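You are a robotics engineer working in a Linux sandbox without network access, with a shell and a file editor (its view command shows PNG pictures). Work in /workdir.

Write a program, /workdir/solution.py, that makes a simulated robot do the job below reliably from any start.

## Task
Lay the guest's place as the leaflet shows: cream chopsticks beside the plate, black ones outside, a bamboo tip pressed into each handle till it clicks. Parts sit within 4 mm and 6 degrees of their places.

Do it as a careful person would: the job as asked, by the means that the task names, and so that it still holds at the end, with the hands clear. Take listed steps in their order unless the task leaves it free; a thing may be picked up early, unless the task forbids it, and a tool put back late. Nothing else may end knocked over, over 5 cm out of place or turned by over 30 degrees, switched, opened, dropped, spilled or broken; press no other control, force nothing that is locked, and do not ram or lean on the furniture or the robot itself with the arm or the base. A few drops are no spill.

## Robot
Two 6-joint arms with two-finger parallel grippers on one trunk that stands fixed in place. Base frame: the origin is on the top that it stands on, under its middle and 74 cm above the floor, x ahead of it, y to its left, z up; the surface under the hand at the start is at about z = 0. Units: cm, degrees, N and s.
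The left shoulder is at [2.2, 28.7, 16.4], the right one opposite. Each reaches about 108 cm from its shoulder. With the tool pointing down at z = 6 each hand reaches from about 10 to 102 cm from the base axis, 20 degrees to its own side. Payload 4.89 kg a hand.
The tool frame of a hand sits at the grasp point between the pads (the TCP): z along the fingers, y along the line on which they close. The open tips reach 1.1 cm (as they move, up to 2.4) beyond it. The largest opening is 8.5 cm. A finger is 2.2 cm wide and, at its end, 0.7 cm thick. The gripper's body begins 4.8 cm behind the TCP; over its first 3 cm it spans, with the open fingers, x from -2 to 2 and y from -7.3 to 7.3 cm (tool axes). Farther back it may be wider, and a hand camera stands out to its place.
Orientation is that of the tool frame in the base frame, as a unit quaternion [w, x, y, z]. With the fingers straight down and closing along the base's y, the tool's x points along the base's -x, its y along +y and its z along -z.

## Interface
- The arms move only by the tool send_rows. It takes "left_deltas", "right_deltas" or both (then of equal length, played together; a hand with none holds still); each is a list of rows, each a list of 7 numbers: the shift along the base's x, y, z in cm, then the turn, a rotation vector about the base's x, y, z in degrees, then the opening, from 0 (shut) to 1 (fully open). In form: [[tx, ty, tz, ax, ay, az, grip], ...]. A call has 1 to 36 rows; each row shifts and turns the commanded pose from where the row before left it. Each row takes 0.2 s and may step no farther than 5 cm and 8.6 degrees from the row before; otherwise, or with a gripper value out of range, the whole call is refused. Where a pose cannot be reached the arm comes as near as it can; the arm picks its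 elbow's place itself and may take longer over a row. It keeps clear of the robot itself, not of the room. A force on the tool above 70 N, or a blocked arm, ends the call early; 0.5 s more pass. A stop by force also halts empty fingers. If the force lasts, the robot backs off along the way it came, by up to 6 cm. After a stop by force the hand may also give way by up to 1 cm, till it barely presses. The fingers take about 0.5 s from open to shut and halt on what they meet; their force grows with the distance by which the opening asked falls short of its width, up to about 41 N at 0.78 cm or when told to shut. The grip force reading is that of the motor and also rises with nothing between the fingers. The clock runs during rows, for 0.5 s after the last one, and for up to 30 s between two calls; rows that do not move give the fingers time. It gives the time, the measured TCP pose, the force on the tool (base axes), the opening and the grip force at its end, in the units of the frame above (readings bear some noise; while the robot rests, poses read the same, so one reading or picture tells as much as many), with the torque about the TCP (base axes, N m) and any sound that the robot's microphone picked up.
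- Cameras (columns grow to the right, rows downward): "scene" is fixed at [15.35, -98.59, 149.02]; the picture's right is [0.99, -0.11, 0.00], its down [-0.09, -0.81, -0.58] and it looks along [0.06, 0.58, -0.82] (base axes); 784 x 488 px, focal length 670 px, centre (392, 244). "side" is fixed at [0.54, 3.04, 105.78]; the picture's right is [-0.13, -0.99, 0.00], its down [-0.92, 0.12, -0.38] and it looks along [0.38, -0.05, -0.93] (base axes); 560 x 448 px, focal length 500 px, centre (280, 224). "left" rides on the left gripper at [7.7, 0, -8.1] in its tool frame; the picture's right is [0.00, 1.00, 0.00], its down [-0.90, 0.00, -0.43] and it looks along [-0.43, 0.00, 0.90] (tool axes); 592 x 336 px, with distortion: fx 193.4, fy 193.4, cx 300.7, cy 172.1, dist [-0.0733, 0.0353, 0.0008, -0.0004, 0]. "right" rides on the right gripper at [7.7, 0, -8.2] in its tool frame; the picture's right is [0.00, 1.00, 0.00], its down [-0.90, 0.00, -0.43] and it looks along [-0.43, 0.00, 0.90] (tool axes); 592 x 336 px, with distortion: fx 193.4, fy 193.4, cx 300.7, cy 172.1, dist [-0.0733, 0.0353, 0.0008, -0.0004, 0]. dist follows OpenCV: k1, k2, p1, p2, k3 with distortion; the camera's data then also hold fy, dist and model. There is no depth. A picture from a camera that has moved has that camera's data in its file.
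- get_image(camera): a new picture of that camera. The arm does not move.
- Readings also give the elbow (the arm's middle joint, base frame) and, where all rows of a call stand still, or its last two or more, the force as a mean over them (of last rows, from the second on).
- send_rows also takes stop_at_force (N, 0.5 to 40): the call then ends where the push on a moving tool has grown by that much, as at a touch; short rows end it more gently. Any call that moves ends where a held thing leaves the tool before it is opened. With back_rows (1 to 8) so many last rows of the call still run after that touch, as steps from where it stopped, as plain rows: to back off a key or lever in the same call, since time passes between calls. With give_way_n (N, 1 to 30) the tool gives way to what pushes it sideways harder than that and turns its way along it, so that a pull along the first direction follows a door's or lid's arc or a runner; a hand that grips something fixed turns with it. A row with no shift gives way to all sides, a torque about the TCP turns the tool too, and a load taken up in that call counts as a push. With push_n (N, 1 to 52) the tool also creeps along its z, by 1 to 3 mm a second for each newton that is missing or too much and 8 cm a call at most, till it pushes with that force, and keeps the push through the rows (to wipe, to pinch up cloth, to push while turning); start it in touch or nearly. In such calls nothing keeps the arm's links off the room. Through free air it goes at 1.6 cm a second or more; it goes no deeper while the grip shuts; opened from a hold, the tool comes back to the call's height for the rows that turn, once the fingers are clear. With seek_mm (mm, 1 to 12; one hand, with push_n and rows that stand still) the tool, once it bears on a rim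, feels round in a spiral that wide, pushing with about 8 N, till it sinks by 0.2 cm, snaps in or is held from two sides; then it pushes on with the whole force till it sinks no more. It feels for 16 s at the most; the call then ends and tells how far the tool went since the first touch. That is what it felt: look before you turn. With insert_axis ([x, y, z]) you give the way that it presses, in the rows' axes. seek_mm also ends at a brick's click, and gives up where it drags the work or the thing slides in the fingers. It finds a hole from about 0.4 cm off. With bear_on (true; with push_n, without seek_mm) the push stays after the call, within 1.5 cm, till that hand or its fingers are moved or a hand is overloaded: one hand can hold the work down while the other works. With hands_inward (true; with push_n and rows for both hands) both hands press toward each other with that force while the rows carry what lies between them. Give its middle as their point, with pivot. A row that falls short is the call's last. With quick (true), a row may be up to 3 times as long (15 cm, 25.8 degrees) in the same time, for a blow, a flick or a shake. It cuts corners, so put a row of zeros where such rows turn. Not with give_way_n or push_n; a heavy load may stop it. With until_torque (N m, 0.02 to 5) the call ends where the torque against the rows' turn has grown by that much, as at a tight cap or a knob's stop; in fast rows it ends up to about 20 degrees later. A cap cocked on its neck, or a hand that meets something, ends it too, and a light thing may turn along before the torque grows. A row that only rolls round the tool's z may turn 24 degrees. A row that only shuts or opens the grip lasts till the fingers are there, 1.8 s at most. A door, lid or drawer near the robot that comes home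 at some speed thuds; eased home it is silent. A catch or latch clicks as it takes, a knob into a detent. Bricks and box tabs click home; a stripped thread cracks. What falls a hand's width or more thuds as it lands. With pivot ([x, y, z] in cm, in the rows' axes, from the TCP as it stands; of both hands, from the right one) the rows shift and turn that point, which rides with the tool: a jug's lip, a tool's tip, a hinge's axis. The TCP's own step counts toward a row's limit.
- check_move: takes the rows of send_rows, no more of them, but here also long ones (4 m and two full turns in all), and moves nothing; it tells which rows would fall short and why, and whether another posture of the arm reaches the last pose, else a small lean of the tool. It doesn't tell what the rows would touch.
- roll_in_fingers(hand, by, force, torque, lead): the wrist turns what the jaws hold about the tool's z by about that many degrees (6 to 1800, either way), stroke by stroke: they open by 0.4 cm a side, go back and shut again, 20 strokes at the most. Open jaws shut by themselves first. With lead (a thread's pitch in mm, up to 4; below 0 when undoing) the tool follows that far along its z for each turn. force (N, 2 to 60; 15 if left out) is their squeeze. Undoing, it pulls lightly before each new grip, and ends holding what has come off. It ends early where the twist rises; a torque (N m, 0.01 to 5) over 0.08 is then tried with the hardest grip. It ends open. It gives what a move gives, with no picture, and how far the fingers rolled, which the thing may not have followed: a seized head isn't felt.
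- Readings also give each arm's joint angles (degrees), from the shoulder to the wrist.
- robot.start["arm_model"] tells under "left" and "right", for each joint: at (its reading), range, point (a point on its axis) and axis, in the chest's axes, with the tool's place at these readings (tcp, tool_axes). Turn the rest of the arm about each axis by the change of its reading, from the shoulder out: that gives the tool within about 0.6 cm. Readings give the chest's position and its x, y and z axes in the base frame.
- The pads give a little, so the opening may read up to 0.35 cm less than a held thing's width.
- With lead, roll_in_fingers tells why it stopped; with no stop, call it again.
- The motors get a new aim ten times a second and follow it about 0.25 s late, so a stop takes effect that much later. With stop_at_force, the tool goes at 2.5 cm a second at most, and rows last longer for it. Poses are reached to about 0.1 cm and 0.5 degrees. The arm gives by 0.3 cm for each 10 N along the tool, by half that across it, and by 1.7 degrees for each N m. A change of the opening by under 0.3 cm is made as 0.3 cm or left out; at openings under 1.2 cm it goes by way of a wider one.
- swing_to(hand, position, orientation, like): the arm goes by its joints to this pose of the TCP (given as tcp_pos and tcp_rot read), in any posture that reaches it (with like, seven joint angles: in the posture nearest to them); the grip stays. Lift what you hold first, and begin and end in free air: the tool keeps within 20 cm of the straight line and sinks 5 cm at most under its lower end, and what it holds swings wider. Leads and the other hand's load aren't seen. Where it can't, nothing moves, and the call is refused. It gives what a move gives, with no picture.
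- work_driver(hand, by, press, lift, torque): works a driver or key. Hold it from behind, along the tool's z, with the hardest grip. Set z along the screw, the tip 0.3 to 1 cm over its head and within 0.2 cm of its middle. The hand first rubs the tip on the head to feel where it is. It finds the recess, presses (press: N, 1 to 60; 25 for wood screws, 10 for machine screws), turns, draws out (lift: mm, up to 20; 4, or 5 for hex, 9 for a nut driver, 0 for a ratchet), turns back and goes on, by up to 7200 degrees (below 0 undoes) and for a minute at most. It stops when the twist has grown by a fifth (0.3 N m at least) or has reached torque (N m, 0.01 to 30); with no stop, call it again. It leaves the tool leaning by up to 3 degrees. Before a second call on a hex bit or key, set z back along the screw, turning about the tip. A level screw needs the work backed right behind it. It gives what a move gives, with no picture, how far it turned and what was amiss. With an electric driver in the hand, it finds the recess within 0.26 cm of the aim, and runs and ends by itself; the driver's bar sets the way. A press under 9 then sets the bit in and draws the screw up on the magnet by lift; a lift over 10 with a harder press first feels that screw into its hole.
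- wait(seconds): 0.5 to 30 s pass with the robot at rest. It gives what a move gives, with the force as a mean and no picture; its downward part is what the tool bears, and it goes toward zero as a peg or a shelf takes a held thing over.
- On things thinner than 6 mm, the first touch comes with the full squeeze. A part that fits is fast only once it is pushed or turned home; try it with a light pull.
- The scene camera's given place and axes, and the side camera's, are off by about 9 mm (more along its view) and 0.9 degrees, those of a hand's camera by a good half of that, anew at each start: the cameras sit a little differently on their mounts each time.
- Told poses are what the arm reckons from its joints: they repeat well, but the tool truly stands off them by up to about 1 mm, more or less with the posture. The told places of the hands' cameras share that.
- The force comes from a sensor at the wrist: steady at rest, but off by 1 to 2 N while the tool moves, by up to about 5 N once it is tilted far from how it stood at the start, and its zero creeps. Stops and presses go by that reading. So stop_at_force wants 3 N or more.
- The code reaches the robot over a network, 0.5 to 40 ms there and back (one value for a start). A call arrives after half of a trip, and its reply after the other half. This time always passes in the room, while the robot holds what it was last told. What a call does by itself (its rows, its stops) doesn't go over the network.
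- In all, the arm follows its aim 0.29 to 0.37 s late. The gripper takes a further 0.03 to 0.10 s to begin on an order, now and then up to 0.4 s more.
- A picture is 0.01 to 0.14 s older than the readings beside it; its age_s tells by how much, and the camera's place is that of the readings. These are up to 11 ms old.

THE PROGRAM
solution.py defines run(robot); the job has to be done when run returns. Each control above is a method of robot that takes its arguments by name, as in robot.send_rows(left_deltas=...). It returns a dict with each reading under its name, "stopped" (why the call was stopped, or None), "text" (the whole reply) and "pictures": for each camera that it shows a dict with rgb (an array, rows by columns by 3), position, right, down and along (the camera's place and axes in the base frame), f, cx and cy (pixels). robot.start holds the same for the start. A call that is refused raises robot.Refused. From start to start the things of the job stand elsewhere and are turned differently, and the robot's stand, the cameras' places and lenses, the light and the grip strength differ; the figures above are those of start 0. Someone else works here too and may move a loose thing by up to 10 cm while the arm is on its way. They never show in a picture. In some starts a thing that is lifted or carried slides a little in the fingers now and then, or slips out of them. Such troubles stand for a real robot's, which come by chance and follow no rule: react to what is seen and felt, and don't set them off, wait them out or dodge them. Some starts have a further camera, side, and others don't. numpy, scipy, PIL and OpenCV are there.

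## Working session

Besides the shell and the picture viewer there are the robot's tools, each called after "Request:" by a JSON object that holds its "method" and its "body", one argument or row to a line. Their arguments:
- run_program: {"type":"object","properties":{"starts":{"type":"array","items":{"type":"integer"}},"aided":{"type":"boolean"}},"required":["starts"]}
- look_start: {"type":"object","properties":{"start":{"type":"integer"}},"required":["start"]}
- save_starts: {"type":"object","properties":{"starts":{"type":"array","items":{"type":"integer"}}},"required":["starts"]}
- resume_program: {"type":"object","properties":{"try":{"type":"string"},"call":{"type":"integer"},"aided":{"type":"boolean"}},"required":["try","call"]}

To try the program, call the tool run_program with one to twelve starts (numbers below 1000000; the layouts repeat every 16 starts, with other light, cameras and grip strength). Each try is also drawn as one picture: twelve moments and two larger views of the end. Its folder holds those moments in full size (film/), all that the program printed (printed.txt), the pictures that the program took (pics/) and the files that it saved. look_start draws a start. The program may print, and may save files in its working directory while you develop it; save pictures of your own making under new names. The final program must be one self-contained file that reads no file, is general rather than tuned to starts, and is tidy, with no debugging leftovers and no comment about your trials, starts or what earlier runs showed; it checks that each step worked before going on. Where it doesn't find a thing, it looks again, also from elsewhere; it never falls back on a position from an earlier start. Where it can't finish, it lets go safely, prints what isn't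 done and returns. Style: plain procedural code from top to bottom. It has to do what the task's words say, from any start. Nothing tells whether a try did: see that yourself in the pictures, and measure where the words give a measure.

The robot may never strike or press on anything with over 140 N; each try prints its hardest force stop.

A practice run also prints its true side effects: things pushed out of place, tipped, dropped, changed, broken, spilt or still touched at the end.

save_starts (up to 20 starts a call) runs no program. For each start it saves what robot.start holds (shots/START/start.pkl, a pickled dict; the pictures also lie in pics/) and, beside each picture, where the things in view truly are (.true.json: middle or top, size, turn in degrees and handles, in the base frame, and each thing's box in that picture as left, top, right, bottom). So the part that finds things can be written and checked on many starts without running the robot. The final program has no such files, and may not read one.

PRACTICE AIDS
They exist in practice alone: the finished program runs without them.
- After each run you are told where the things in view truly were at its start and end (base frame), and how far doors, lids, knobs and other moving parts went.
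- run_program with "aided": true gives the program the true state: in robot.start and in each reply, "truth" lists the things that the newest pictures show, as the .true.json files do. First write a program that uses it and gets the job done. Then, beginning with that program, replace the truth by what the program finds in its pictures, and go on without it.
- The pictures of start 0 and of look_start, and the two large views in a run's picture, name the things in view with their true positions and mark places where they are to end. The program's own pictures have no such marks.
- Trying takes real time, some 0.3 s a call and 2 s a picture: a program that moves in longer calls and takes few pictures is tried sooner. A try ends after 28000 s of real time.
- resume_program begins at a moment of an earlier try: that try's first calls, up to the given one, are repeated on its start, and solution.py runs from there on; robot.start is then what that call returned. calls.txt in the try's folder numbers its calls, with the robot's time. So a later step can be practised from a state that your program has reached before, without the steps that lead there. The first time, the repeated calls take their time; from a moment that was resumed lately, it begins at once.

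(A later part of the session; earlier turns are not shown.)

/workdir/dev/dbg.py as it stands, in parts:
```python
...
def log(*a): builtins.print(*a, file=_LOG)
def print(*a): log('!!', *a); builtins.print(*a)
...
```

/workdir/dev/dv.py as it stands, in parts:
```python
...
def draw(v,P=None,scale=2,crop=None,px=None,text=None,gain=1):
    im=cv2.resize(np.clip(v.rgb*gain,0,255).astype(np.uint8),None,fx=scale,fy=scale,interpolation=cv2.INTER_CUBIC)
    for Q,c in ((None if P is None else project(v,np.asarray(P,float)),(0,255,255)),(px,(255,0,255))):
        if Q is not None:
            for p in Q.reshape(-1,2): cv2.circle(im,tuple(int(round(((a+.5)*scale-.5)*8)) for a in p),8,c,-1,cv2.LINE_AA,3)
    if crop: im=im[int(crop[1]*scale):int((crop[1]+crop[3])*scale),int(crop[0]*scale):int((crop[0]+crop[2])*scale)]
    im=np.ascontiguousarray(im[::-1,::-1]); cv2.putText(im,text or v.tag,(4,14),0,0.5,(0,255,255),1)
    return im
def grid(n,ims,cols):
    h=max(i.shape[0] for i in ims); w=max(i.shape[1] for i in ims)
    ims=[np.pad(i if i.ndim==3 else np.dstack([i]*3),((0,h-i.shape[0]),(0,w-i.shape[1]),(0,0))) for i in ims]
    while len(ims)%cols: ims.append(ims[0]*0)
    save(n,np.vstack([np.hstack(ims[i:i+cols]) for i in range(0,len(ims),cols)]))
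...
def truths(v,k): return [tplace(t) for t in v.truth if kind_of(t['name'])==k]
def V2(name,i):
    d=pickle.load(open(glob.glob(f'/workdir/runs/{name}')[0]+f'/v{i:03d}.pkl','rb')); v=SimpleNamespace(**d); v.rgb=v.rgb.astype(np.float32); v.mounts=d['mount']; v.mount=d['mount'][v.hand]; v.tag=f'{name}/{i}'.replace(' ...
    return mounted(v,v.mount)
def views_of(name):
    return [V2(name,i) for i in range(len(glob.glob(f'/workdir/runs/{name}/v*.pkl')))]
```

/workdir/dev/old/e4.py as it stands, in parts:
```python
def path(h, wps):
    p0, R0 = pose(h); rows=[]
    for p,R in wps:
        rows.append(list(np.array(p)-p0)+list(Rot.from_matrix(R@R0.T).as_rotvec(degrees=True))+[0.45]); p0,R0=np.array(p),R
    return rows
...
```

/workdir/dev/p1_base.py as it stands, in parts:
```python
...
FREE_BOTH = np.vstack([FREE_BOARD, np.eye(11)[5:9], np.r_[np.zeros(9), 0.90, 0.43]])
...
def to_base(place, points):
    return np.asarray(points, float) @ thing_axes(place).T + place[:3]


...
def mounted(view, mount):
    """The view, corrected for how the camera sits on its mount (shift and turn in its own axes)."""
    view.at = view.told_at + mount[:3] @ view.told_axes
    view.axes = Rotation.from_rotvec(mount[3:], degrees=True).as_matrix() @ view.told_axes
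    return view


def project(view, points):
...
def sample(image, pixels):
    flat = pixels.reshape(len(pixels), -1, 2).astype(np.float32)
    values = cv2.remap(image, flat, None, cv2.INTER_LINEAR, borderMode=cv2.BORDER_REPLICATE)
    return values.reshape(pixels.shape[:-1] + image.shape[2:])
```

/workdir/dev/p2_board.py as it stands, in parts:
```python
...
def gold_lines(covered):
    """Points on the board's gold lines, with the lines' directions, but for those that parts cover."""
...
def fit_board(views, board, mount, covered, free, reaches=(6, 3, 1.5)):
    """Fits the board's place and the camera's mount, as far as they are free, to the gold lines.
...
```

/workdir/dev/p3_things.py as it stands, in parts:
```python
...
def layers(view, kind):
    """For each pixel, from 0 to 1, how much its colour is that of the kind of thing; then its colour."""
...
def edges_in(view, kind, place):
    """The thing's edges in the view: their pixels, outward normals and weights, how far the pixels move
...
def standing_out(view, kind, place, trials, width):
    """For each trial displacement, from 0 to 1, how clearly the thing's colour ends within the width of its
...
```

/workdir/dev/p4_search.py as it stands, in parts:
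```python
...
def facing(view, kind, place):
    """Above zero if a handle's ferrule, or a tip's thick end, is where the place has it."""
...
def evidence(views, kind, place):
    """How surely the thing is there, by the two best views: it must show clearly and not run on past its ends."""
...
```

```bash
cd /workdir/runs; head -70 019_start0/log.txt | cut -c1-230; echo; cat 019_start14/log.txt | cut -c1-200; echo; cat 019_start7/log.txt | cut -c1-200 | tail -40
```

```text
     miss left [] [-0.01  0.03 -0.06  0.   -0.11 -0.  ]
== survey t 4.8
     miss right ['travel', 'park'] [ 0.   -0.02  0.07  0.11  0.    0.  ]
get_image keys ['stopped', 'text', 'taken', 'truth', 'pictures']
  [v000 left find_board survey call 7]
     miss left ['travel', 'calibrate'] [-0.02 -0.07  0.03 -0.16  0.08  0.08]
  [v001 left calibrate survey call 10]
     miss left ['travel', 'calibrate'] [-0.03 -0.09  0.01  0.11 -0.    0.11]
  [v002 left calibrate survey call 13]
     miss left ['travel', 'calibrate'] [-0.02 -0.09  0.   -0.16 -0.   -0.16]
  [v003 left calibrate survey call 16]
     miss left ['travel', 'find_board'] [-0.03 -0.09  0.   -0.23  0.02 -0.02]
  [v004 left find_board survey call 19]
     miss left ['travel', 'survey'] [-0.06 -0.06 -0.01  0.24 -0.22  0.02]
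  [v005 left survey call 22]
  [v006 left survey call 25]
     miss left ['travel', 'survey'] [-0.02 -0.01 -0.04 -0.41 -0.05 -0.03]
  [v007 left survey call 28]
  [v008 left survey call 31]
     miss left ['travel', 'park'] [0.1  0.02 0.01 0.   0.11 0.11]
     miss right ['travel', 'calibrate'] [-0.11  0.12  0.08 -0.16  0.24 -0.24]
  [v009 right calibrate survey call 36]
     miss right ['travel', 'calibrate'] [-0.08  0.12  0.07 -0.11 -0.11 -0.11]
  [v010 right calibrate survey call 39]
     miss right ['travel', 'calibrate'] [-0.07  0.14  0.05 -0.16  0.08  0.08]
  [v011 right calibrate survey call 42]
     miss right ['travel', 'survey'] [-0.09  0.05  0.04 -0.06  0.03  0.24]
  [v012 right survey call 45]
     miss right ['travel', 'survey'] [-0.03  0.05  0.09 -0.06  0.03  0.24]
  [v013 right survey call 48]
     miss right ['travel', 'survey'] [ 0.05 -0.07  0.    0.4   0.11 -0.13]
  [v014 right survey call 51]
  [v015 right survey call 54]
  [v016 left find_board survey call 59]
  [v017 left survey call 62]
   unreach ['way_to', 'travel'] {'left': array([23., 29., 17., 90.,  8.,  0.])} left hand would fall short: row 2, 3 (row 2: the arm would meet the robot's body; short by 1.3 cm and 0.0 degr
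   unreach ['way_to', 'travel'] {'left': array([23., 29., 17., 90.,  8.,  0.])} left hand would fall short: row 3, 4 (row 3: the arm would meet the robot's body; short by 0.7 cm and 0.0 degr
   unreach ['way_to', 'travel'] {'left': array([23., 29., 17., 90.,  8.,  0.])} left hand would fall short: row 2, 3 (row 2: the arm would meet the robot's body; short by 1.3 cm and 0.0 degr
   unreach ['way_to', 'travel'] {'left': array([23., 29., 17., 90.,  8.,  0.])} left hand would fall short: row 2, 3 (row 2: the arm would meet the robot's body; short by 1.3 cm and 0.0 degr
   unreach ['way_to', 'travel'] {'left': array([23., 29., 17., 90.,  8.,  0.])} left hand would fall short: row 3, 4 (row 3: the arm would meet the robot's body; short by 0.7 cm and 0.0 degr
   unreach ['way_to', 'travel'] {'left': array([23., 29., 17., 90.,  8.,  0.])} left hand would fall short: row 2, 3 (row 2: the arm would meet the robot's body; short by 1.3 cm and 0.0 degr
   unreach ['way_to', 'travel'] {'left': array([23., 29., 17., 90.,  8.,  0.])} left hand would fall short: row 2, 3 (row 2: the arm would meet the robot's body; short by 1.3 cm and 0.0 degr
   unreach ['way_to', 'travel'] {'left': array([23., 29., 17., 90.,  8.,  0.])} left hand would fall short: row 3, 4 (row 3: the arm would meet the robot's body; short by 0.7 cm and 0.0 degr
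   unreach ['way_to', 'travel'] {'left': array([23., 29., 17., 90.,  8.,  0.])} left hand would fall short: row 2, 3 (row 2: the arm would meet the robot's body; short by 1.3 cm and 0.0 degr
   unreach ['way_to', 'travel'] {'left': array([23., 29., 17., 90.,  8.,  0.])} left hand would fall short: row 2, 3 (row 2: the arm would meet the robot's body; short by 1.3 cm and 0.0 degr
   unreach ['way_to', 'travel'] {'left': array([23., 29., 17., 90.,  8.,  0.])} left hand would fall short: row 3, 4 (row 3: the arm would meet the robot's body; short by 0.7 cm and 0.0 degr
   unreach ['way_to', 'travel'] {'left': array([23., 29., 17., 90.,  8.,  0.])} left hand would fall short: row 2, 3 (row 2: the arm would meet the robot's body; short by 1.3 cm and 0.0 degr
   unreach ['way_to', 'travel'] {'left': array([23., 29., 17., 90.,  8.,  0.])} left hand would fall short: row 2, 3 (row 2: the arm would meet the robot's body; short by 1.2 cm and 0.0 degr
   unreach ['way_to', 'travel'] {'left': array([23., 29., 17., 90.,  8.,  0.])} left hand would fall short: row 3, 4 (row 3: the arm would meet the robot's body; short by 0.6 cm and 0.0 degr
   unreach ['way_to', 'travel'] {'left': array([23., 29., 17., 90.,  8.,  0.])} left hand would fall short: row 2, 3 (row 2: the arm would meet the robot's body; short by 1.2 cm and 0.0 degr
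   unreach ['way_to', 'travel'] {'left': array([23., 29., 17., 90.,  8.,  0.])} left hand would fall short: row 3 (row 3: the arm would meet the robot's body; short by 2.2 cm and 0.0 degrees
   unreach ['way_to', 'travel'] {'left': array([23., 29., 17., 90.,  8.,  0.])} left hand would fall short: row 4 (row 4: the arm would meet the robot's body; short by 2.2 cm and 0.0 degrees
   unreach ['way_to', 'travel'] {'left': array([23., 29., 17., 90.,  8.,  0.])} left hand would fall short: row 3 (row 3: the arm would meet the robot's body; short by 3.1 cm and 0.0 degrees
   unreach ['way_to', 'travel'] {'left': array([23., 29., 17., 90.,  8.,  0.])} left hand would fall short: row 3 (row 3: the arm would meet the robot's body; short by 2.3 cm and 0.0 degrees
   unreach ['way_to', 'travel'] {'left': array([23., 29., 17., 90.,  8.,  0.])} left hand would fall short: row 4 (row 4: the arm would meet the robot's body; short by 2.3 cm and 0.0 degrees
   unreach ['way_to', 'travel'] {'left': array([23., 29., 17., 90.,  8.,  0.])} left hand would fall short: row 3 (row 3: the arm would meet the robot's body; short by 3.2 cm and 0.0 degrees
   unreach ['way_to', 'travel'] {'left': array([23., 29., 17., 90.,  8.,  0.])} left hand would fall short: row 3 (row 3: the arm would meet the robot's body; short by 2.3 cm and 0.0 degrees
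   unreach ['way_to', 'travel'] {'left': array([23., 29., 17., 90.,  8.,  0.])} left hand would fall short: row 4 (row 4: the arm would meet the robot's body; short by 2.2 cm and 0.0 degrees
   unreach ['way_to', 'travel'] {'left': array([23., 29., 17., 90.,  8.,  0.])} left hand would fall short: row 3 (row 3: the arm would meet the robot's body; short by 3.2 cm and 0.0 degrees
  [v018 left survey call 89]
   unreach ['way_to', 'travel'] {'left': array([23., 44., 17., 90.,  8.,  0.])} left hand would fall short: row 2, 3 (row 2: the arm would meet the robot's body; short by 15.5 cm and 0.0 deg
   unreach ['way_to', 'travel'] {'left': array([23., 44., 17., 90.,  8.,  0.])} left hand would fall short: row 3, 4 (row 3: the arm would meet the robot's body; short by 4.6 cm and 0.0 degr
   unreach ['way_to', 'travel'] {'left': array([23., 44., 17., 90.,  8.,  0.])} left hand would fall short: row 2, 3 (row 2: the arm would meet the robot's body; short by 15.5 cm and 0.0 deg
   unreach ['way_to', 'travel'] {'left': array([23., 44., 17., 90.,  8.,  0.])} left hand would fall short: row 2, 3 (row 2: the arm would meet the robot's body; short by 15.5 cm and 0.0 deg
   unreach ['way_to', 'travel'] {'left': array([23., 44., 17., 90.,  8.,  0.])} left hand would fall short: row 3, 4 (row 3: the arm would meet the robot's body; short by 4.6 cm and 0.0 degr
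   unreach ['way_to', 'travel'] {'left': array([23., 44., 17., 90.,  8.,  0.])} left hand would fall short: row 2, 3 (row 2: the arm would meet the robot's body; short by 15.5 cm and 0.0 deg
   unreach ['way_to', 'travel'] {'left': array([23., 44., 17., 90.,  8.,  0.])} left hand would fall short: row 2, 3 (row 2: the arm would meet the robot's body; short by 15.5 cm and 0.0 deg
   unreach ['way_to', 'travel'] {'left': array([23., 44., 17., 90.,  8.,  0.])} left hand would fall short: row 3, 4 (row 3: the arm would meet the robot's body; short by 4.6 cm and 0.0 degr
   unreach ['way_to', 'travel'] {'left': array([23., 44., 17., 90.,  8.,  0.])} left hand would fall short: row 2, 3 (row 2: the arm would meet the robot's body; short by 15.5 cm and 0.0 deg
   unreach ['way_to', 'travel'] {'left': array([23., 44., 17., 90.,  8.,  0.])} left hand would fall short: row 2, 3 (row 2: the arm would meet the robot's body; short by 15.5 cm and 0.0 deg

== survey t 4.5
get_image keys ['stopped', 'text', 'taken', 'truth', 'pictures']
  [v000 left find_board survey call 7]
  [v001 left calibrate survey call 10]
  [v002 left calibrate survey call 13]
  [v003 left calibrate survey call 16]
  [v004 left find_board survey call 19]
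     miss left ['travel', 'survey'] [ 0.07 -0.03 -0.02 -0.24 -0.3   0.07]
  [v005 left survey call 22]
  [v006 left survey call 25]
  [v007 left survey call 28]
     miss left ['travel', 'survey'] [-0.07 -0.   -0.02  0.25  0.03  0.1 ]
  [v008 left survey call 31]
     miss right ['travel', 'calibrate'] [ 0.05 -0.09  0.    0.    0.32  0.  ]
  [v009 right calibrate survey call 36]
     miss right ['travel', 'calibrate'] [ 0.12 -0.09 -0.03 -0.12  0.23 -0.23]
  [v010 right calibrate survey call 39]
     miss right ['travel', 'calibrate'] [ 0.12 -0.1  -0.05  0.16 -0.08 -0.08]
  [v011 right calibrate survey call 42]
  [v012 right survey call 45]
  [v013 right survey call 48]
     miss right ['travel', 'survey'] [ 0.02 -0.05  0.07 -0.07  0.11  0.16]
  [v014 right survey call 51]
  [v015 right survey call 54]
   board [30.56 -1.21  1.   85.67  0.  ] mount {'left': array([ 0.09, -0.09,  0.18, -0.23,  0.15,  0.07]), 'right': array([ 0.08, -0.11, -0.  ,  0.07, -0.23, -0.11])} cpu 43 leaf [63.3  -1.27 13.19  0
   stock chopstick rest [25.59 36.46  1.4  91.97  0.  ] False [-0.06  0.09  0.   -0.03  0.  ]
   stock cream handle 1 [ 32.1  -26.02   2.2   -0.07   0.  ] False [-0.   -0.02  0.   -0.07  0.  ]
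   stock cream handle 2 [ 32.13 -31.01   2.2   -0.17   0.  ] False [ 0.03 -0.01  0.   -0.17  0.  ]
   stock black handle 3 [ 32.11 -35.95   2.2   -0.34   0.  ] False [ 0.01  0.05  0.   -0.34  0.  ]
   stock black handle 4 [ 32.09 -41.07   2.2  360.22   0.  ] False [-0.01 -0.07  0.    0.22  0.  ]
   stock tip 1 [ 47.37 -26.07   2.     0.13   0.  ] False [ 0.07 -0.07  0.    0.13  0.  ]
   stock tip 2 [ 47.24 -31.1    2.    -0.05   0.  ] False [-0.06 -0.1   0.   -0.05  0.  ]
   stock tip 3 [ 47.22 -36.01   2.    -0.17   0.  ] False [-0.08 -0.01  0.   -0.17  0.  ]
   stock tip 4 [ 46.97 -41.07   2.59   0.18  -2.56] False [-0.33 -0.07  0.59  0.18 -2.56]
   stock cup [30.73 25.68  3.1   0.    0.  ] False [0.03 0.08 0.   0.  ]
   stock plate [42.63 33.84  1.7   0.    0.  ] False [ 0.03 -0.06  0.    0.  ]
!! Traceback (most recent call last):
  File "solution.py", line 1182, in run
    try: _run(spy)
         ~~~~^^^^^
  File "solution.py", line 1055, in run
    if work(job):
       ~~~~^^^^^
  File "solution.py", line 1035, in work
    survey(job)
    ~~~~~~^^^^^
  File "solution.py", line 1138, in survey
    if STOP_AFTER_SURVEY: raise SystemError('stop')
                          ^^^^^^^^^^^^^^^^^^^^^^^^^
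SystemError: stop

!! calls {'send_rows': 20, 'check_move': 18, 'get_image': 16} real 152 cpu 44

  [v012 left survey call 43]
     miss left ['travel', 'park'] [-0.1  -0.04 -0.02  0.11  0.11 -0.23]
  [v013 right calibrate survey call 48]
     miss right ['travel', 'calibrate'] [ 0.07  0.01  0.    0.    0.   -0.34]
  [v014 right calibrate survey call 51]
     miss right ['travel', 'calibrate'] [ 0.07  0.01  0.03  0.16  0.   -0.16]
  [v015 right calibrate survey call 54]
     miss right ['travel', 'survey'] [ 0.06  0.06  0.01  0.08 -0.05  0.01]
  [v016 right survey call 57]
  [v017 right survey call 60]
  [v018 right survey call 63]
  [v019 right survey call 66]
   board [ 31.08   9.21   1.   168.23   0.  ] mount {'left': array([ 0.4 , -0.22,  1.  ,  0.06,  0.28,  0.13]), 'right': array([-0.26, -0.61,  0.31,  0.16,  0.55,  0.26])} cpu 42 leaf [62.74  8.6  13.
   stock chopstick rest [26.22 46.24  1.4  86.2   0.  ] False [0.06 0.03 0.   0.2  0.  ]
   stock cream handle 1 [ 30.06 -16.1    2.2    2.38   0.  ] False [-0.04  0.    0.   -0.62  0.  ]
   stock cream handle 2 [ 30.41 -21.12   2.2    2.37   0.  ] False [ 0.   -0.02  0.   -0.63  0.  ]
   stock black handle 3 [ 30.61 -26.06   2.2    2.17   0.  ] False [ 0.01  0.04  0.   -0.83  0.  ]
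   stock black handle 4 [ 30.78 -31.03   2.2    1.81   0.  ] False [-0.12  0.07  0.   -1.19  0.  ]
   stock tip 1 [ 45.23 -15.53   2.     2.5    0.  ] False [ 0.03 -0.13  0.   -0.5   0.  ]
   stock tip 2 [ 45.5  -20.56   2.     2.62   0.  ] False [-0.01 -0.16  0.   -0.38  0.  ]
   stock tip 3 [ 45.73 -25.46   2.     2.33   0.  ] False [ 0.02 -0.16  0.   -0.67  0.  ]
   stock tip 4 [ 46.63 -30.55   0.41   3.13   6.05] False [ 0.62 -0.18 -1.59  0.13  6.05]
   stock cup [30.23 34.97  3.1   0.    0.  ] False [ 0.03 -0.03  0.    0.  ]
   stock plate [42.93 41.88  1.7   0.    0.  ] False [ 0.03 -0.02  0.    0.  ]
!! Traceback (most recent call last):
  File "solution.py", line 1182, in run
    try: _run(spy)
         ~~~~^^^^^
  File "solution.py", line 1055, in run
    if work(job):
       ~~~~^^^^^
  File "solution.py", line 1035, in work
    survey(job)
    ~~~~~~^^^^^
  File "solution.py", line 1138, in survey
    if STOP_AFTER_SURVEY: raise SystemError('stop')
                          ^^^^^^^^^^^^^^^^^^^^^^^^^
SystemError: stop

!! calls {'send_rows': 24, 'check_move': 22, 'get_image': 20} real 171 cpu 43
```

```bash
cd /workdir/dev; cat > dn.py <<'E'
"""new data sets"""
from dv import *
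def load(name, idx=None):
    n=len(glob.glob(f'/workdir/runs/{name}/v*.pkl'))
    vs=[V2(name,i) for i in (range(n) if idx is None else idx)]
    for v,i in zip(vs,range(n) if idx is None else idx): v.layers={}; v.i=i
    return vs
def show(v,k,f,size=130,scale=3,like=False,text=None,gain=1.3):
    e=edges_in(v,k,f); c=project(v,f[:3]) if not len(e.pixels) else (e.pixels.min(0)+e.pixels.max(0))/2
    w,h=(size,size) if np.isscalar(size) else size
    crop=(int(np.clip(c[0]-w/2,0,592-w)),int(np.clip(c[1]-h/2,0,336-h)),w,h)
    if like:
        u=SimpleNamespace(**vars(v)); u.rgb=np.dstack([layers(v,k)[...,0]*255]*3); return draw(u,None,scale,crop,text=text)
    return draw(v,None,scale,crop,px=e.pixels if len(e.pixels) else None,text=text,gain=gain)
def alltruth(vs,k):
    out=[]
    for v in vs:
        for t in truths(v,k):
            if all(np.linalg.norm(t[:3]-o[:3])>0.5 for o in out): out.append(t)
    return sorted(out,key=lambda t:-t[1])
E
cat > /tmp/a.py <<'E'
import sys; sys.path.insert(0,'/workdir/dev')
from dn import *
vs=load('019_start0',range(16))
grid('a',[draw(vs[i],scale=1) for i in (5,6,7,8,12,13,14,15)],2)
E
python3 /tmp/a.py; grep -n "stock\|board" /workdir/runs/019_start0/log.txt | grep -v "find_board" | head -14 | cut -c1-200;  grep -n "stock\|board" /workdir/runs/019_start1/log.txt | grep -v "find_board" | head -14 | cut -c1-200
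```

```text
109:   board [ 30.23   3.39   1.   274.29   0.  ] mount {'left': array([-0.22,  0.18, -0.04,  0.48, -0.32, -0.15]), 'right': array([-0.14, -0.22,  0.2 ,  0.08,  0.1 ,  0.05])} cpu 42 leaf [55.94  3.37
110:   stock chopstick rest [26.19 43.22  1.4  86.65  0.  ] False [-0.02 -0.01  0.   -0.35  0.  ]
111:   stock cream handle 1 [ 25.86 -22.27   2.2    3.07   0.  ] False [-0.04 -0.07  0.    0.07  0.  ]
112:   stock cream handle 2 [ 26.1  -27.26   2.2    3.03   0.  ] False [-0.1  -0.06  0.    0.03  0.  ]
113:   stock black handle 3 None False None
114:   stock black handle 4 None False None
115:   stock tip 1 [ 40.97 -21.51   2.     3.18   0.  ] False [-0.03 -0.01  0.    0.18  0.  ]
116:   stock tip 2 [ 41.2  -26.53   2.     3.09   0.  ] False [-0.11 -0.02  0.    0.09  0.  ]
117:   stock tip 3 [ 41.48 -31.41   2.     3.06   0.  ] False [-0.02 -0.01  0.    0.06  0.  ]
118:   stock tip 4 [ 41.7  -36.48   2.     3.31   0.  ] False [-0.1   0.03  0.    0.31  0.  ]
119:   stock cup [30.38 32.    3.1   0.    0.  ] False [-0.02 -0.    0.    0.  ]
120:   stock plate [42.97 39.12  1.7   0.    0.  ] False [-0.03  0.12  0.    0.  ]
212:   board [ 30.24   3.39   1.   274.28   0.  ] mount {'left': array([-0.22,  0.18, -0.04,  0.48, -0.32, -0.15]), 'right': array([-0.14, -0.22,  0.2 ,  0.08,  0.1 ,  0.05])} cpu 14 leaf [55.94  3.37
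213:   stock chopstick rest [26.23 43.2   1.4  86.88  0.  ] False [-0.01  0.03  0.   -0.12  0.  ]
83:   board [ 30.32  -0.54   1.   346.99   0.  ] mount {'left': array([-0.34,  0.25,  0.05,  0.01, -0.08, -0.04]), 'right': array([-0.35,  0.36,  0.74,  0.2 ,  0.34,  0.16])} cpu 45 leaf [61.31 -0.63 
84:   stock chopstick rest [28.51 39.32  1.4  83.03  0.  ] False [-0.02  0.01  0.    0.03  0.  ]
85:   stock cream handle 1 [ 29.96 -24.77   2.2    1.54   0.  ] False [-0.05 -0.07  0.   -0.46  0.  ]
86:   stock cream handle 2 [ 30.04 -29.77   2.2    1.53   0.  ] False [-0.06 -0.07  0.   -0.47  0.  ]
87:   stock black handle 3 None False None
88:   stock black handle 4 None False None
89:   stock tip 1 [ 45.   -24.42   2.     1.61   0.  ] False [-0.1  -0.02  0.   -0.39  0.  ]
90:   stock tip 2 [ 45.09 -29.42   2.     2.09   0.  ] False [-0.11 -0.01  0.    0.09  0.  ]
91:   stock tip 3 [ 45.26 -34.31   2.     1.58   0.  ] False [-0.14 -0.01  0.    0.58  0.  ]
92:   stock tip 4 [ 45.35 -39.37   2.     1.81   0.  ] False [-0.15  0.03  0.   -0.19  0.  ]
93:   stock cup [31.92 27.83  3.1   0.    0.  ] False [0.02 0.03 0.   0.  ]
94:   stock plate [44.98 34.05  1.34  0.    0.  ] False [-0.02 -0.05 -0.36  0.  ]
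164:   board [ 30.32  -0.51   1.   347.02   0.  ] mount {'left': array([-0.34,  0.25,  0.05,  0.01, -0.08, -0.04]), 'right': array([-0.35,  0.36,  0.74,  0.2 ,  0.34,  0.16])} cpu 14 leaf [61.31 -0.63
165:   stock chopstick rest [28.49 39.33  1.4  82.75  0.  ] False [-0.03 -0.01  0.   -0.25  0.  ]
```

View /workdir/view/a.png

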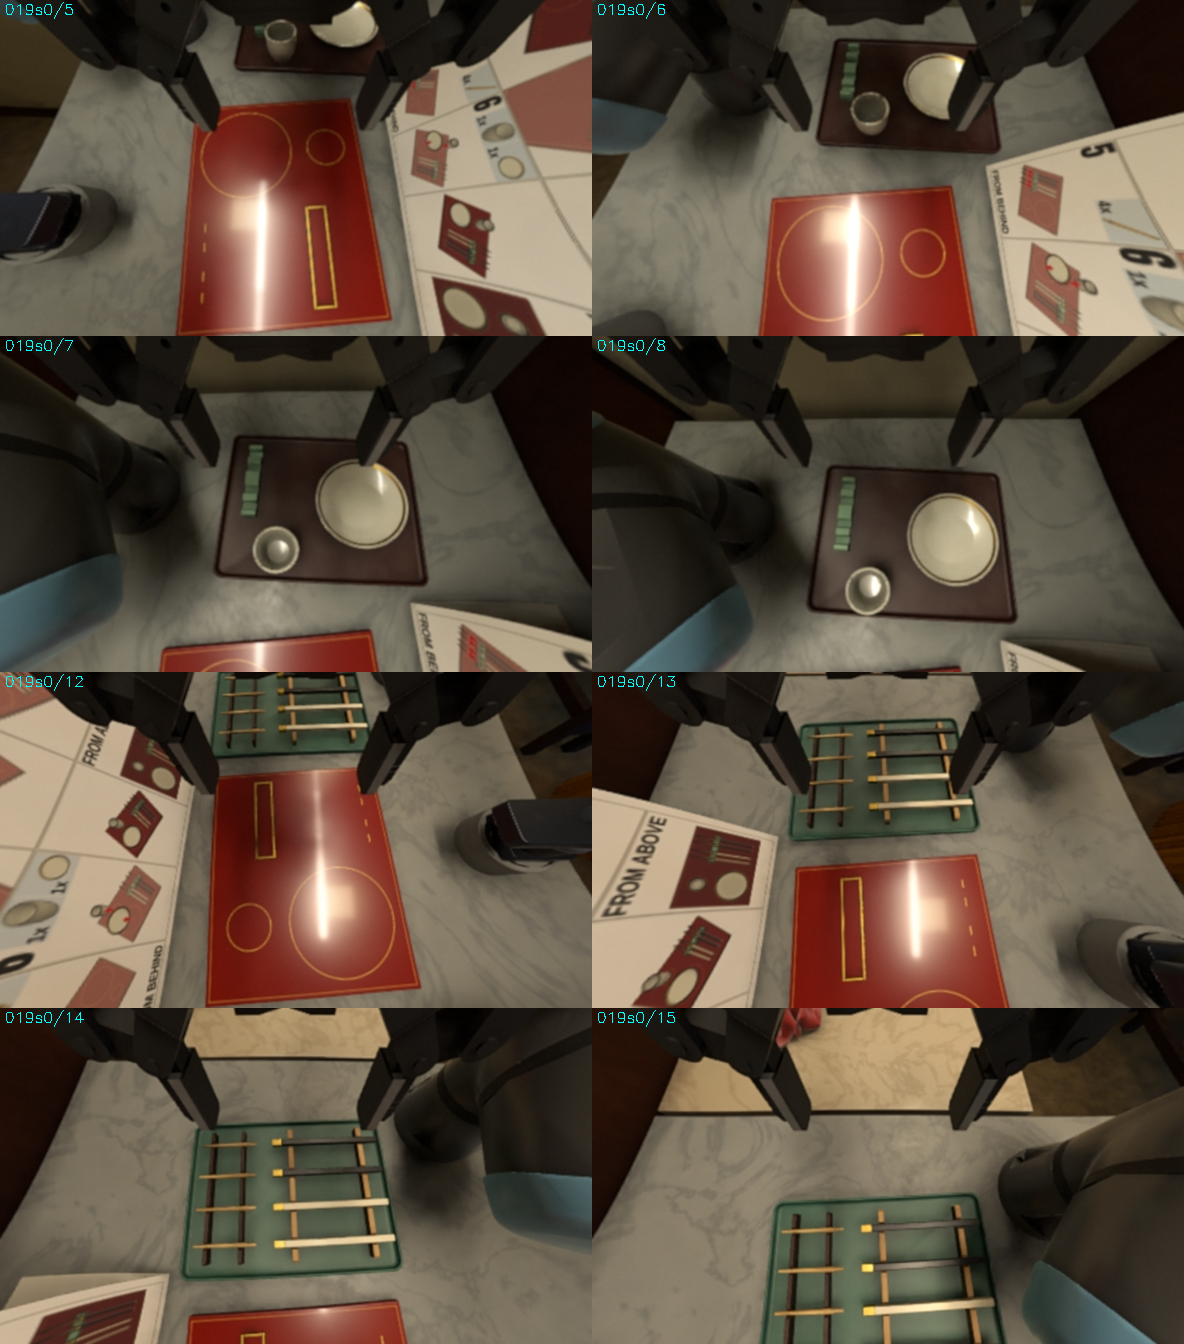

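```bash
cd /workdir/dev; cat > /tmp/a.py <<'E'
import sys; sys.path.insert(0,'/workdir/dev')
from dn import *
ims=[]
for name,idx in (('019_start0',(13,14,15)),('019_start1',(13,14,15)),('019_start7',(17,18,19)),('019_start14',(13,14,15))):
    vs=load(name,idx); T=alltruth(vs,'black')
    for v in vs:
        out=[]
        for t in T:
            P=to_base(t,[(x,0,0.45) for x in np.linspace(-7.5,6.3,12)]); Q=to_base(t,[(x,y,-1.5) for x in np.linspace(-3,2,5) for y in (-2.5,2.5)])
            L=lambda P:np.log((sample(v.rgb,project(v,P))+8)/(v.grey+8))
            a,b=np.median(L(P),0),np.median(L(Q),0)
            f=lambda a:np.array([a[0]-a[1],a[2]-a[1],a[1]])
            print(v.tag,f(a),f(b),'ev %.2f clar %s face %.2f'%(evidence([v],'black',t),standing_out(v,'black',t,np.zeros((1,5)),0.18).ravel(),facing(v,'black',t)))
        if v is not vs[0]: ims+= [show(v,'black',T[0],(170,110),2,text=v.tag),show(v,'black',T[0],(170,110),2,like=True)]
grid('a',ims,4)
E
python3 /tmp/a.py
```

```text
019s0/13 [ 0.05 -0.02 -0.27] [-0.16 -0.05 -0.16] ev 0.00 clar [0.1  0.56] face 0.00
019s0/13 [-0.02 -0.05 -0.4 ] [-0.12 -0.05 -0.15] ev 0.00 clar [0.19 0.56] face 0.00
019s0/14 [ 0.02  0.04 -0.52] [-0.2  -0.07 -0.21] ev 0.77 clar [0.35 0.54] face 0.87
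019s0/14 [ 0.01  0.02 -0.34] [-0.16 -0.05 -0.22] ev 0.00 clar [0.19 0.6 ] face 0.00
019s0/15 [ 0.01  0.03 -0.03] [-0.16 -0.04  0.03] ev -0.18 clar [0.19 0.51] face 0.78
019s0/15 [ 0.02  0.05 -0.13] [-0.16 -0.04  0.05] ev 0.11 clar [0.13 0.49] face 0.88
019s1/13 [-0.   -0.03 -0.33] [-0.15 -0.03 -0.46] ev 0.10 clar [0.06 0.59] face 0.00
019s1/13 [ 0.   -0.03 -0.49] [-0.1  -0.01 -0.38] ev 0.76 clar [0.25 0.58] face 0.79
019s1/14 [ 0.01  0.06 -0.38] [-0.19 -0.04 -0.15] ev 0.69 clar [0.3 0.5] face 0.85
019s1/14 [ 0.    0.06 -0.38] [-0.18 -0.05 -0.22] ev 0.25 clar [0.25 0.59] face 0.00
019s1/15 [ 0.02  0.01 -0.33] [-0.16 -0.05 -0.19] ev 0.14 clar [0.34 0.47] face 0.85
019s1/15 [ 0.03  0.04 -0.24] [-0.16 -0.05 -0.18] ev 0.19 clar [-0.01  0.55] face 0.88
019s7/17 [-0.02 -0.05 -0.16] [-0.13 -0.04 -0.23] ev 0.09 clar [0.07 0.56] face 0.00
019s7/17 [ 0.02 -0.09 -0.35] [-0.11 -0.04 -0.21] ev 0.56 clar [0.08 0.54] face 0.67
019s7/18 [ 0.    0.02 -0.59] [-0.21 -0.06 -0.28] ev 0.77 clar [0.35 0.52] face 0.90
019s7/18 [-0.   -0.01 -0.42] [-0.19 -0.06 -0.36] ev 0.17 clar [0.2  0.52] face 0.00
019s7/19 [0.01 0.02 0.01] [-0.17 -0.05 -0.02] ev 0.66 clar [0.1  0.56] face 0.88
019s7/19 [ 0.01  0.05 -0.19] [-0.18 -0.05 -0.02] ev 0.56 clar [0.14 0.47] face 0.88
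019s14/13 [-0.01  0.01 -0.51] [-0.17 -0.05 -0.49] ev 0.66 clar [0.15 0.57] face 0.80
019s14/13 [-0.03 -0.04 -0.59] [-0.13 -0.01 -0.37] ev 0.83 clar [0.29 0.58] face 0.73
019s14/14 [-0.    0.04 -0.5 ] [-0.18 -0.04 -0.21] ev 0.79 clar [0.38 0.54] face 0.89
019s14/14 [-0.    0.04 -0.48] [-0.17 -0.03 -0.26] ev 0.79 clar [0.36 0.59] face 0.88
019s14/15 [ 0.02  0.   -0.2 ] [-0.16 -0.06 -0.1 ] ev 0.30 clar [0.3  0.58] face 0.91
019s14/15 [ 0.01  0.03 -0.19] [-0.16 -0.06 -0.1 ] ev 0.60 clar [0.15 0.52] face 0.91
```

View /workdir/view/a.png

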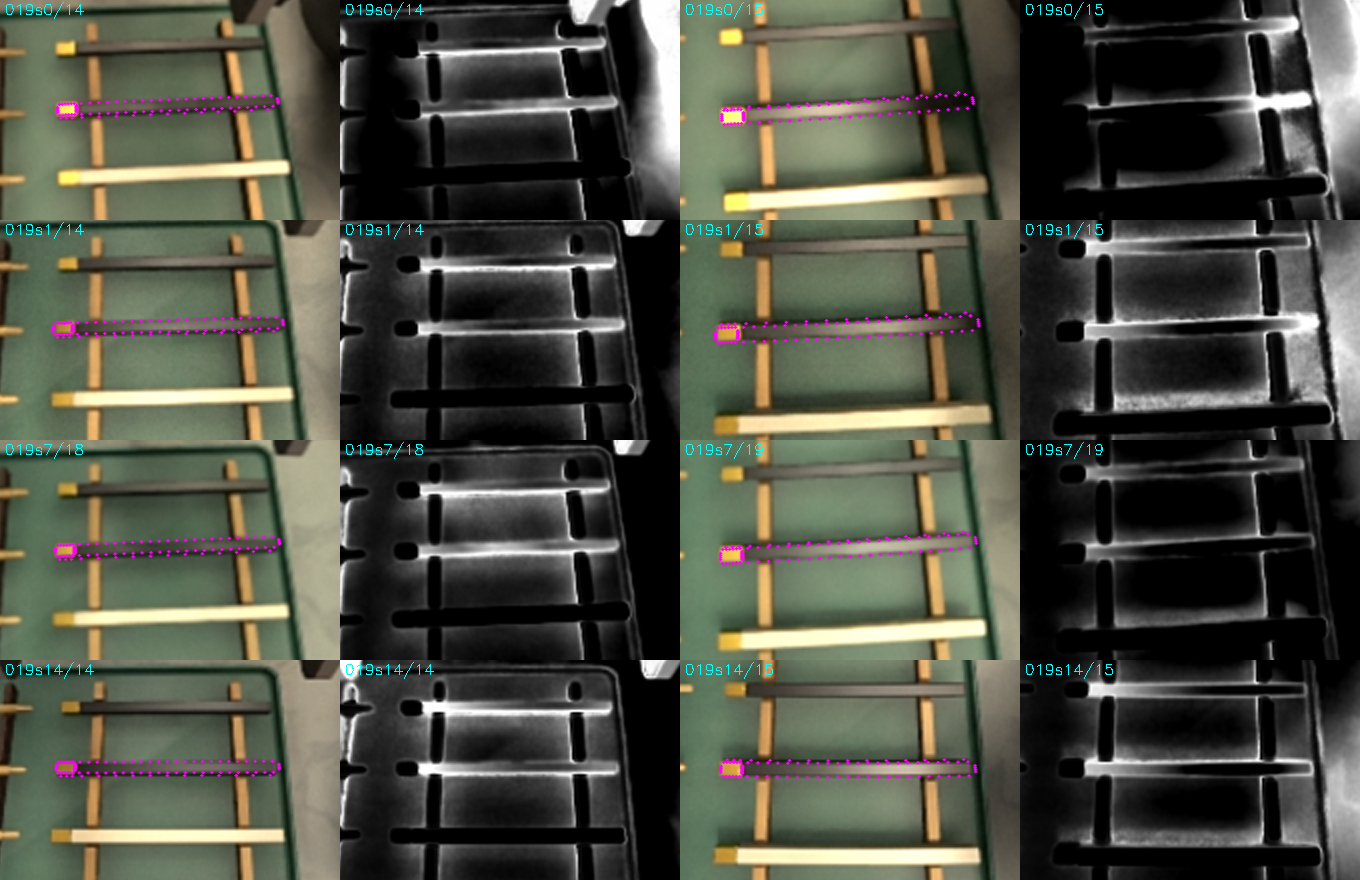

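```bash
cd /workdir/dev; head -22 ../runs/019_start7/log.txt | cut -c1-150; cat > /tmp/a.py <<'E'
import sys; sys.path.insert(0,'/workdir/dev')
from dn import *
vs=load('019_start7',range(9))
for v in vs: print(v.tag,v.by,v.board,v.mount)
print(truths(vs[0],'board'))
b,m,n=fit_board(vs[1:4],vs[1].board,np.zeros(6),(),FREE_BOTH,(12,8,5,3,1.5)); print(b,m,n)
b,m,n=fit_board(vs[5:8],vs[5].board,np.zeros(6),(),FREE_BOTH,(12,8,5,3,1.5)); print(b,m,n)
L=gold_lines(())
for v in vs: mounted(v,np.zeros(6))
grid('a',[draw(vs[i],to_base(vs[1 if i<4 else 5].board,L[0]),scale=1) for i in (0,1,2,4,5,6)],2)
E
python3 /tmp/a.py
```

```text
     miss right [] [-0.02 -0.02 -0.06 -0.   -0.23  0.11]
== survey t 3.8
     miss right ['travel', 'park'] [-0.06  0.06  0.02 -0.11 -0.11  0.  ]
get_image keys ['stopped', 'text', 'taken', 'truth', 'pictures']
  [v000 left find_board survey call 7]
     miss left ['travel', 'calibrate'] [ 0.07 -0.02  0.03  0.16  0.32  0.  ]
  [v001 left calibrate survey call 10]
  [v002 left calibrate survey call 13]
  [v003 left calibrate survey call 16]
   board [ 34.08   7.71   1.   258.61   0.  ] mount {'left': array([0., 0., 0., 0., 0., 0.]), 'right': array([0., 0., 0., 0., 0., 0.])} cpu 1 leaf []
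   stock chopstick rest None False None
   stock cream handle 1 None False None
   stock cream handle 2 None False None
   stock black handle 3 None False None
   stock black handle 4 None False None
   stock tip 1 None False None
   stock tip 2 None False None
   stock tip 3 None False None
   stock tip 4 None False None
   stock cup None False None
   stock plate None False None
!! Setback: the left camera does not see the board's lines.
019s7/0 ['find_board', 'survey'] None [0. 0. 0. 0. 0. 0.]
019s7/1 ['calibrate', 'survey'] [ 34.08   7.71   1.   258.61   0.  ] [0. 0. 0. 0. 0. 0.]
019s7/2 ['calibrate', 'survey'] [ 34.08   7.71   1.   258.61   0.  ] [0. 0. 0. 0. 0. 0.]
019s7/3 ['calibrate', 'survey'] [ 34.08   7.71   1.   258.61   0.  ] [0. 0. 0. 0. 0. 0.]
019s7/4 ['find_board', 'survey'] [ 34.08   7.71   1.   258.61   0.  ] [0. 0. 0. 0. 0. 0.]
019s7/5 ['calibrate', 'survey'] [ 30.47   8.99   1.   168.58   0.  ] [0. 0. 0. 0. 0. 0.]
019s7/6 ['calibrate', 'survey'] [ 30.47   8.99   1.   168.58   0.  ] [0. 0. 0. 0. 0. 0.]
019s7/7 ['calibrate', 'survey'] [ 30.47   8.99   1.   168.58   0.  ] [0. 0. 0. 0. 0. 0.]
019s7/8 ['find_board', 'survey'] [ 31.01   9.21   1.   168.76   0.  ] [ 0.4  -0.22  1.    0.06  0.28  0.13]
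[array([ 31. ,   9.2,   1. , 169. ,   0. ])]
[ 34.86   7.75   1.   258.69   0.  ] [ 0.3   0.97 -0.37  0.1   0.37  0.18] 107
[ 31.01   9.21   1.   168.76   0.  ] [ 0.4  -0.22  1.    0.06  0.28  0.13] 652
```

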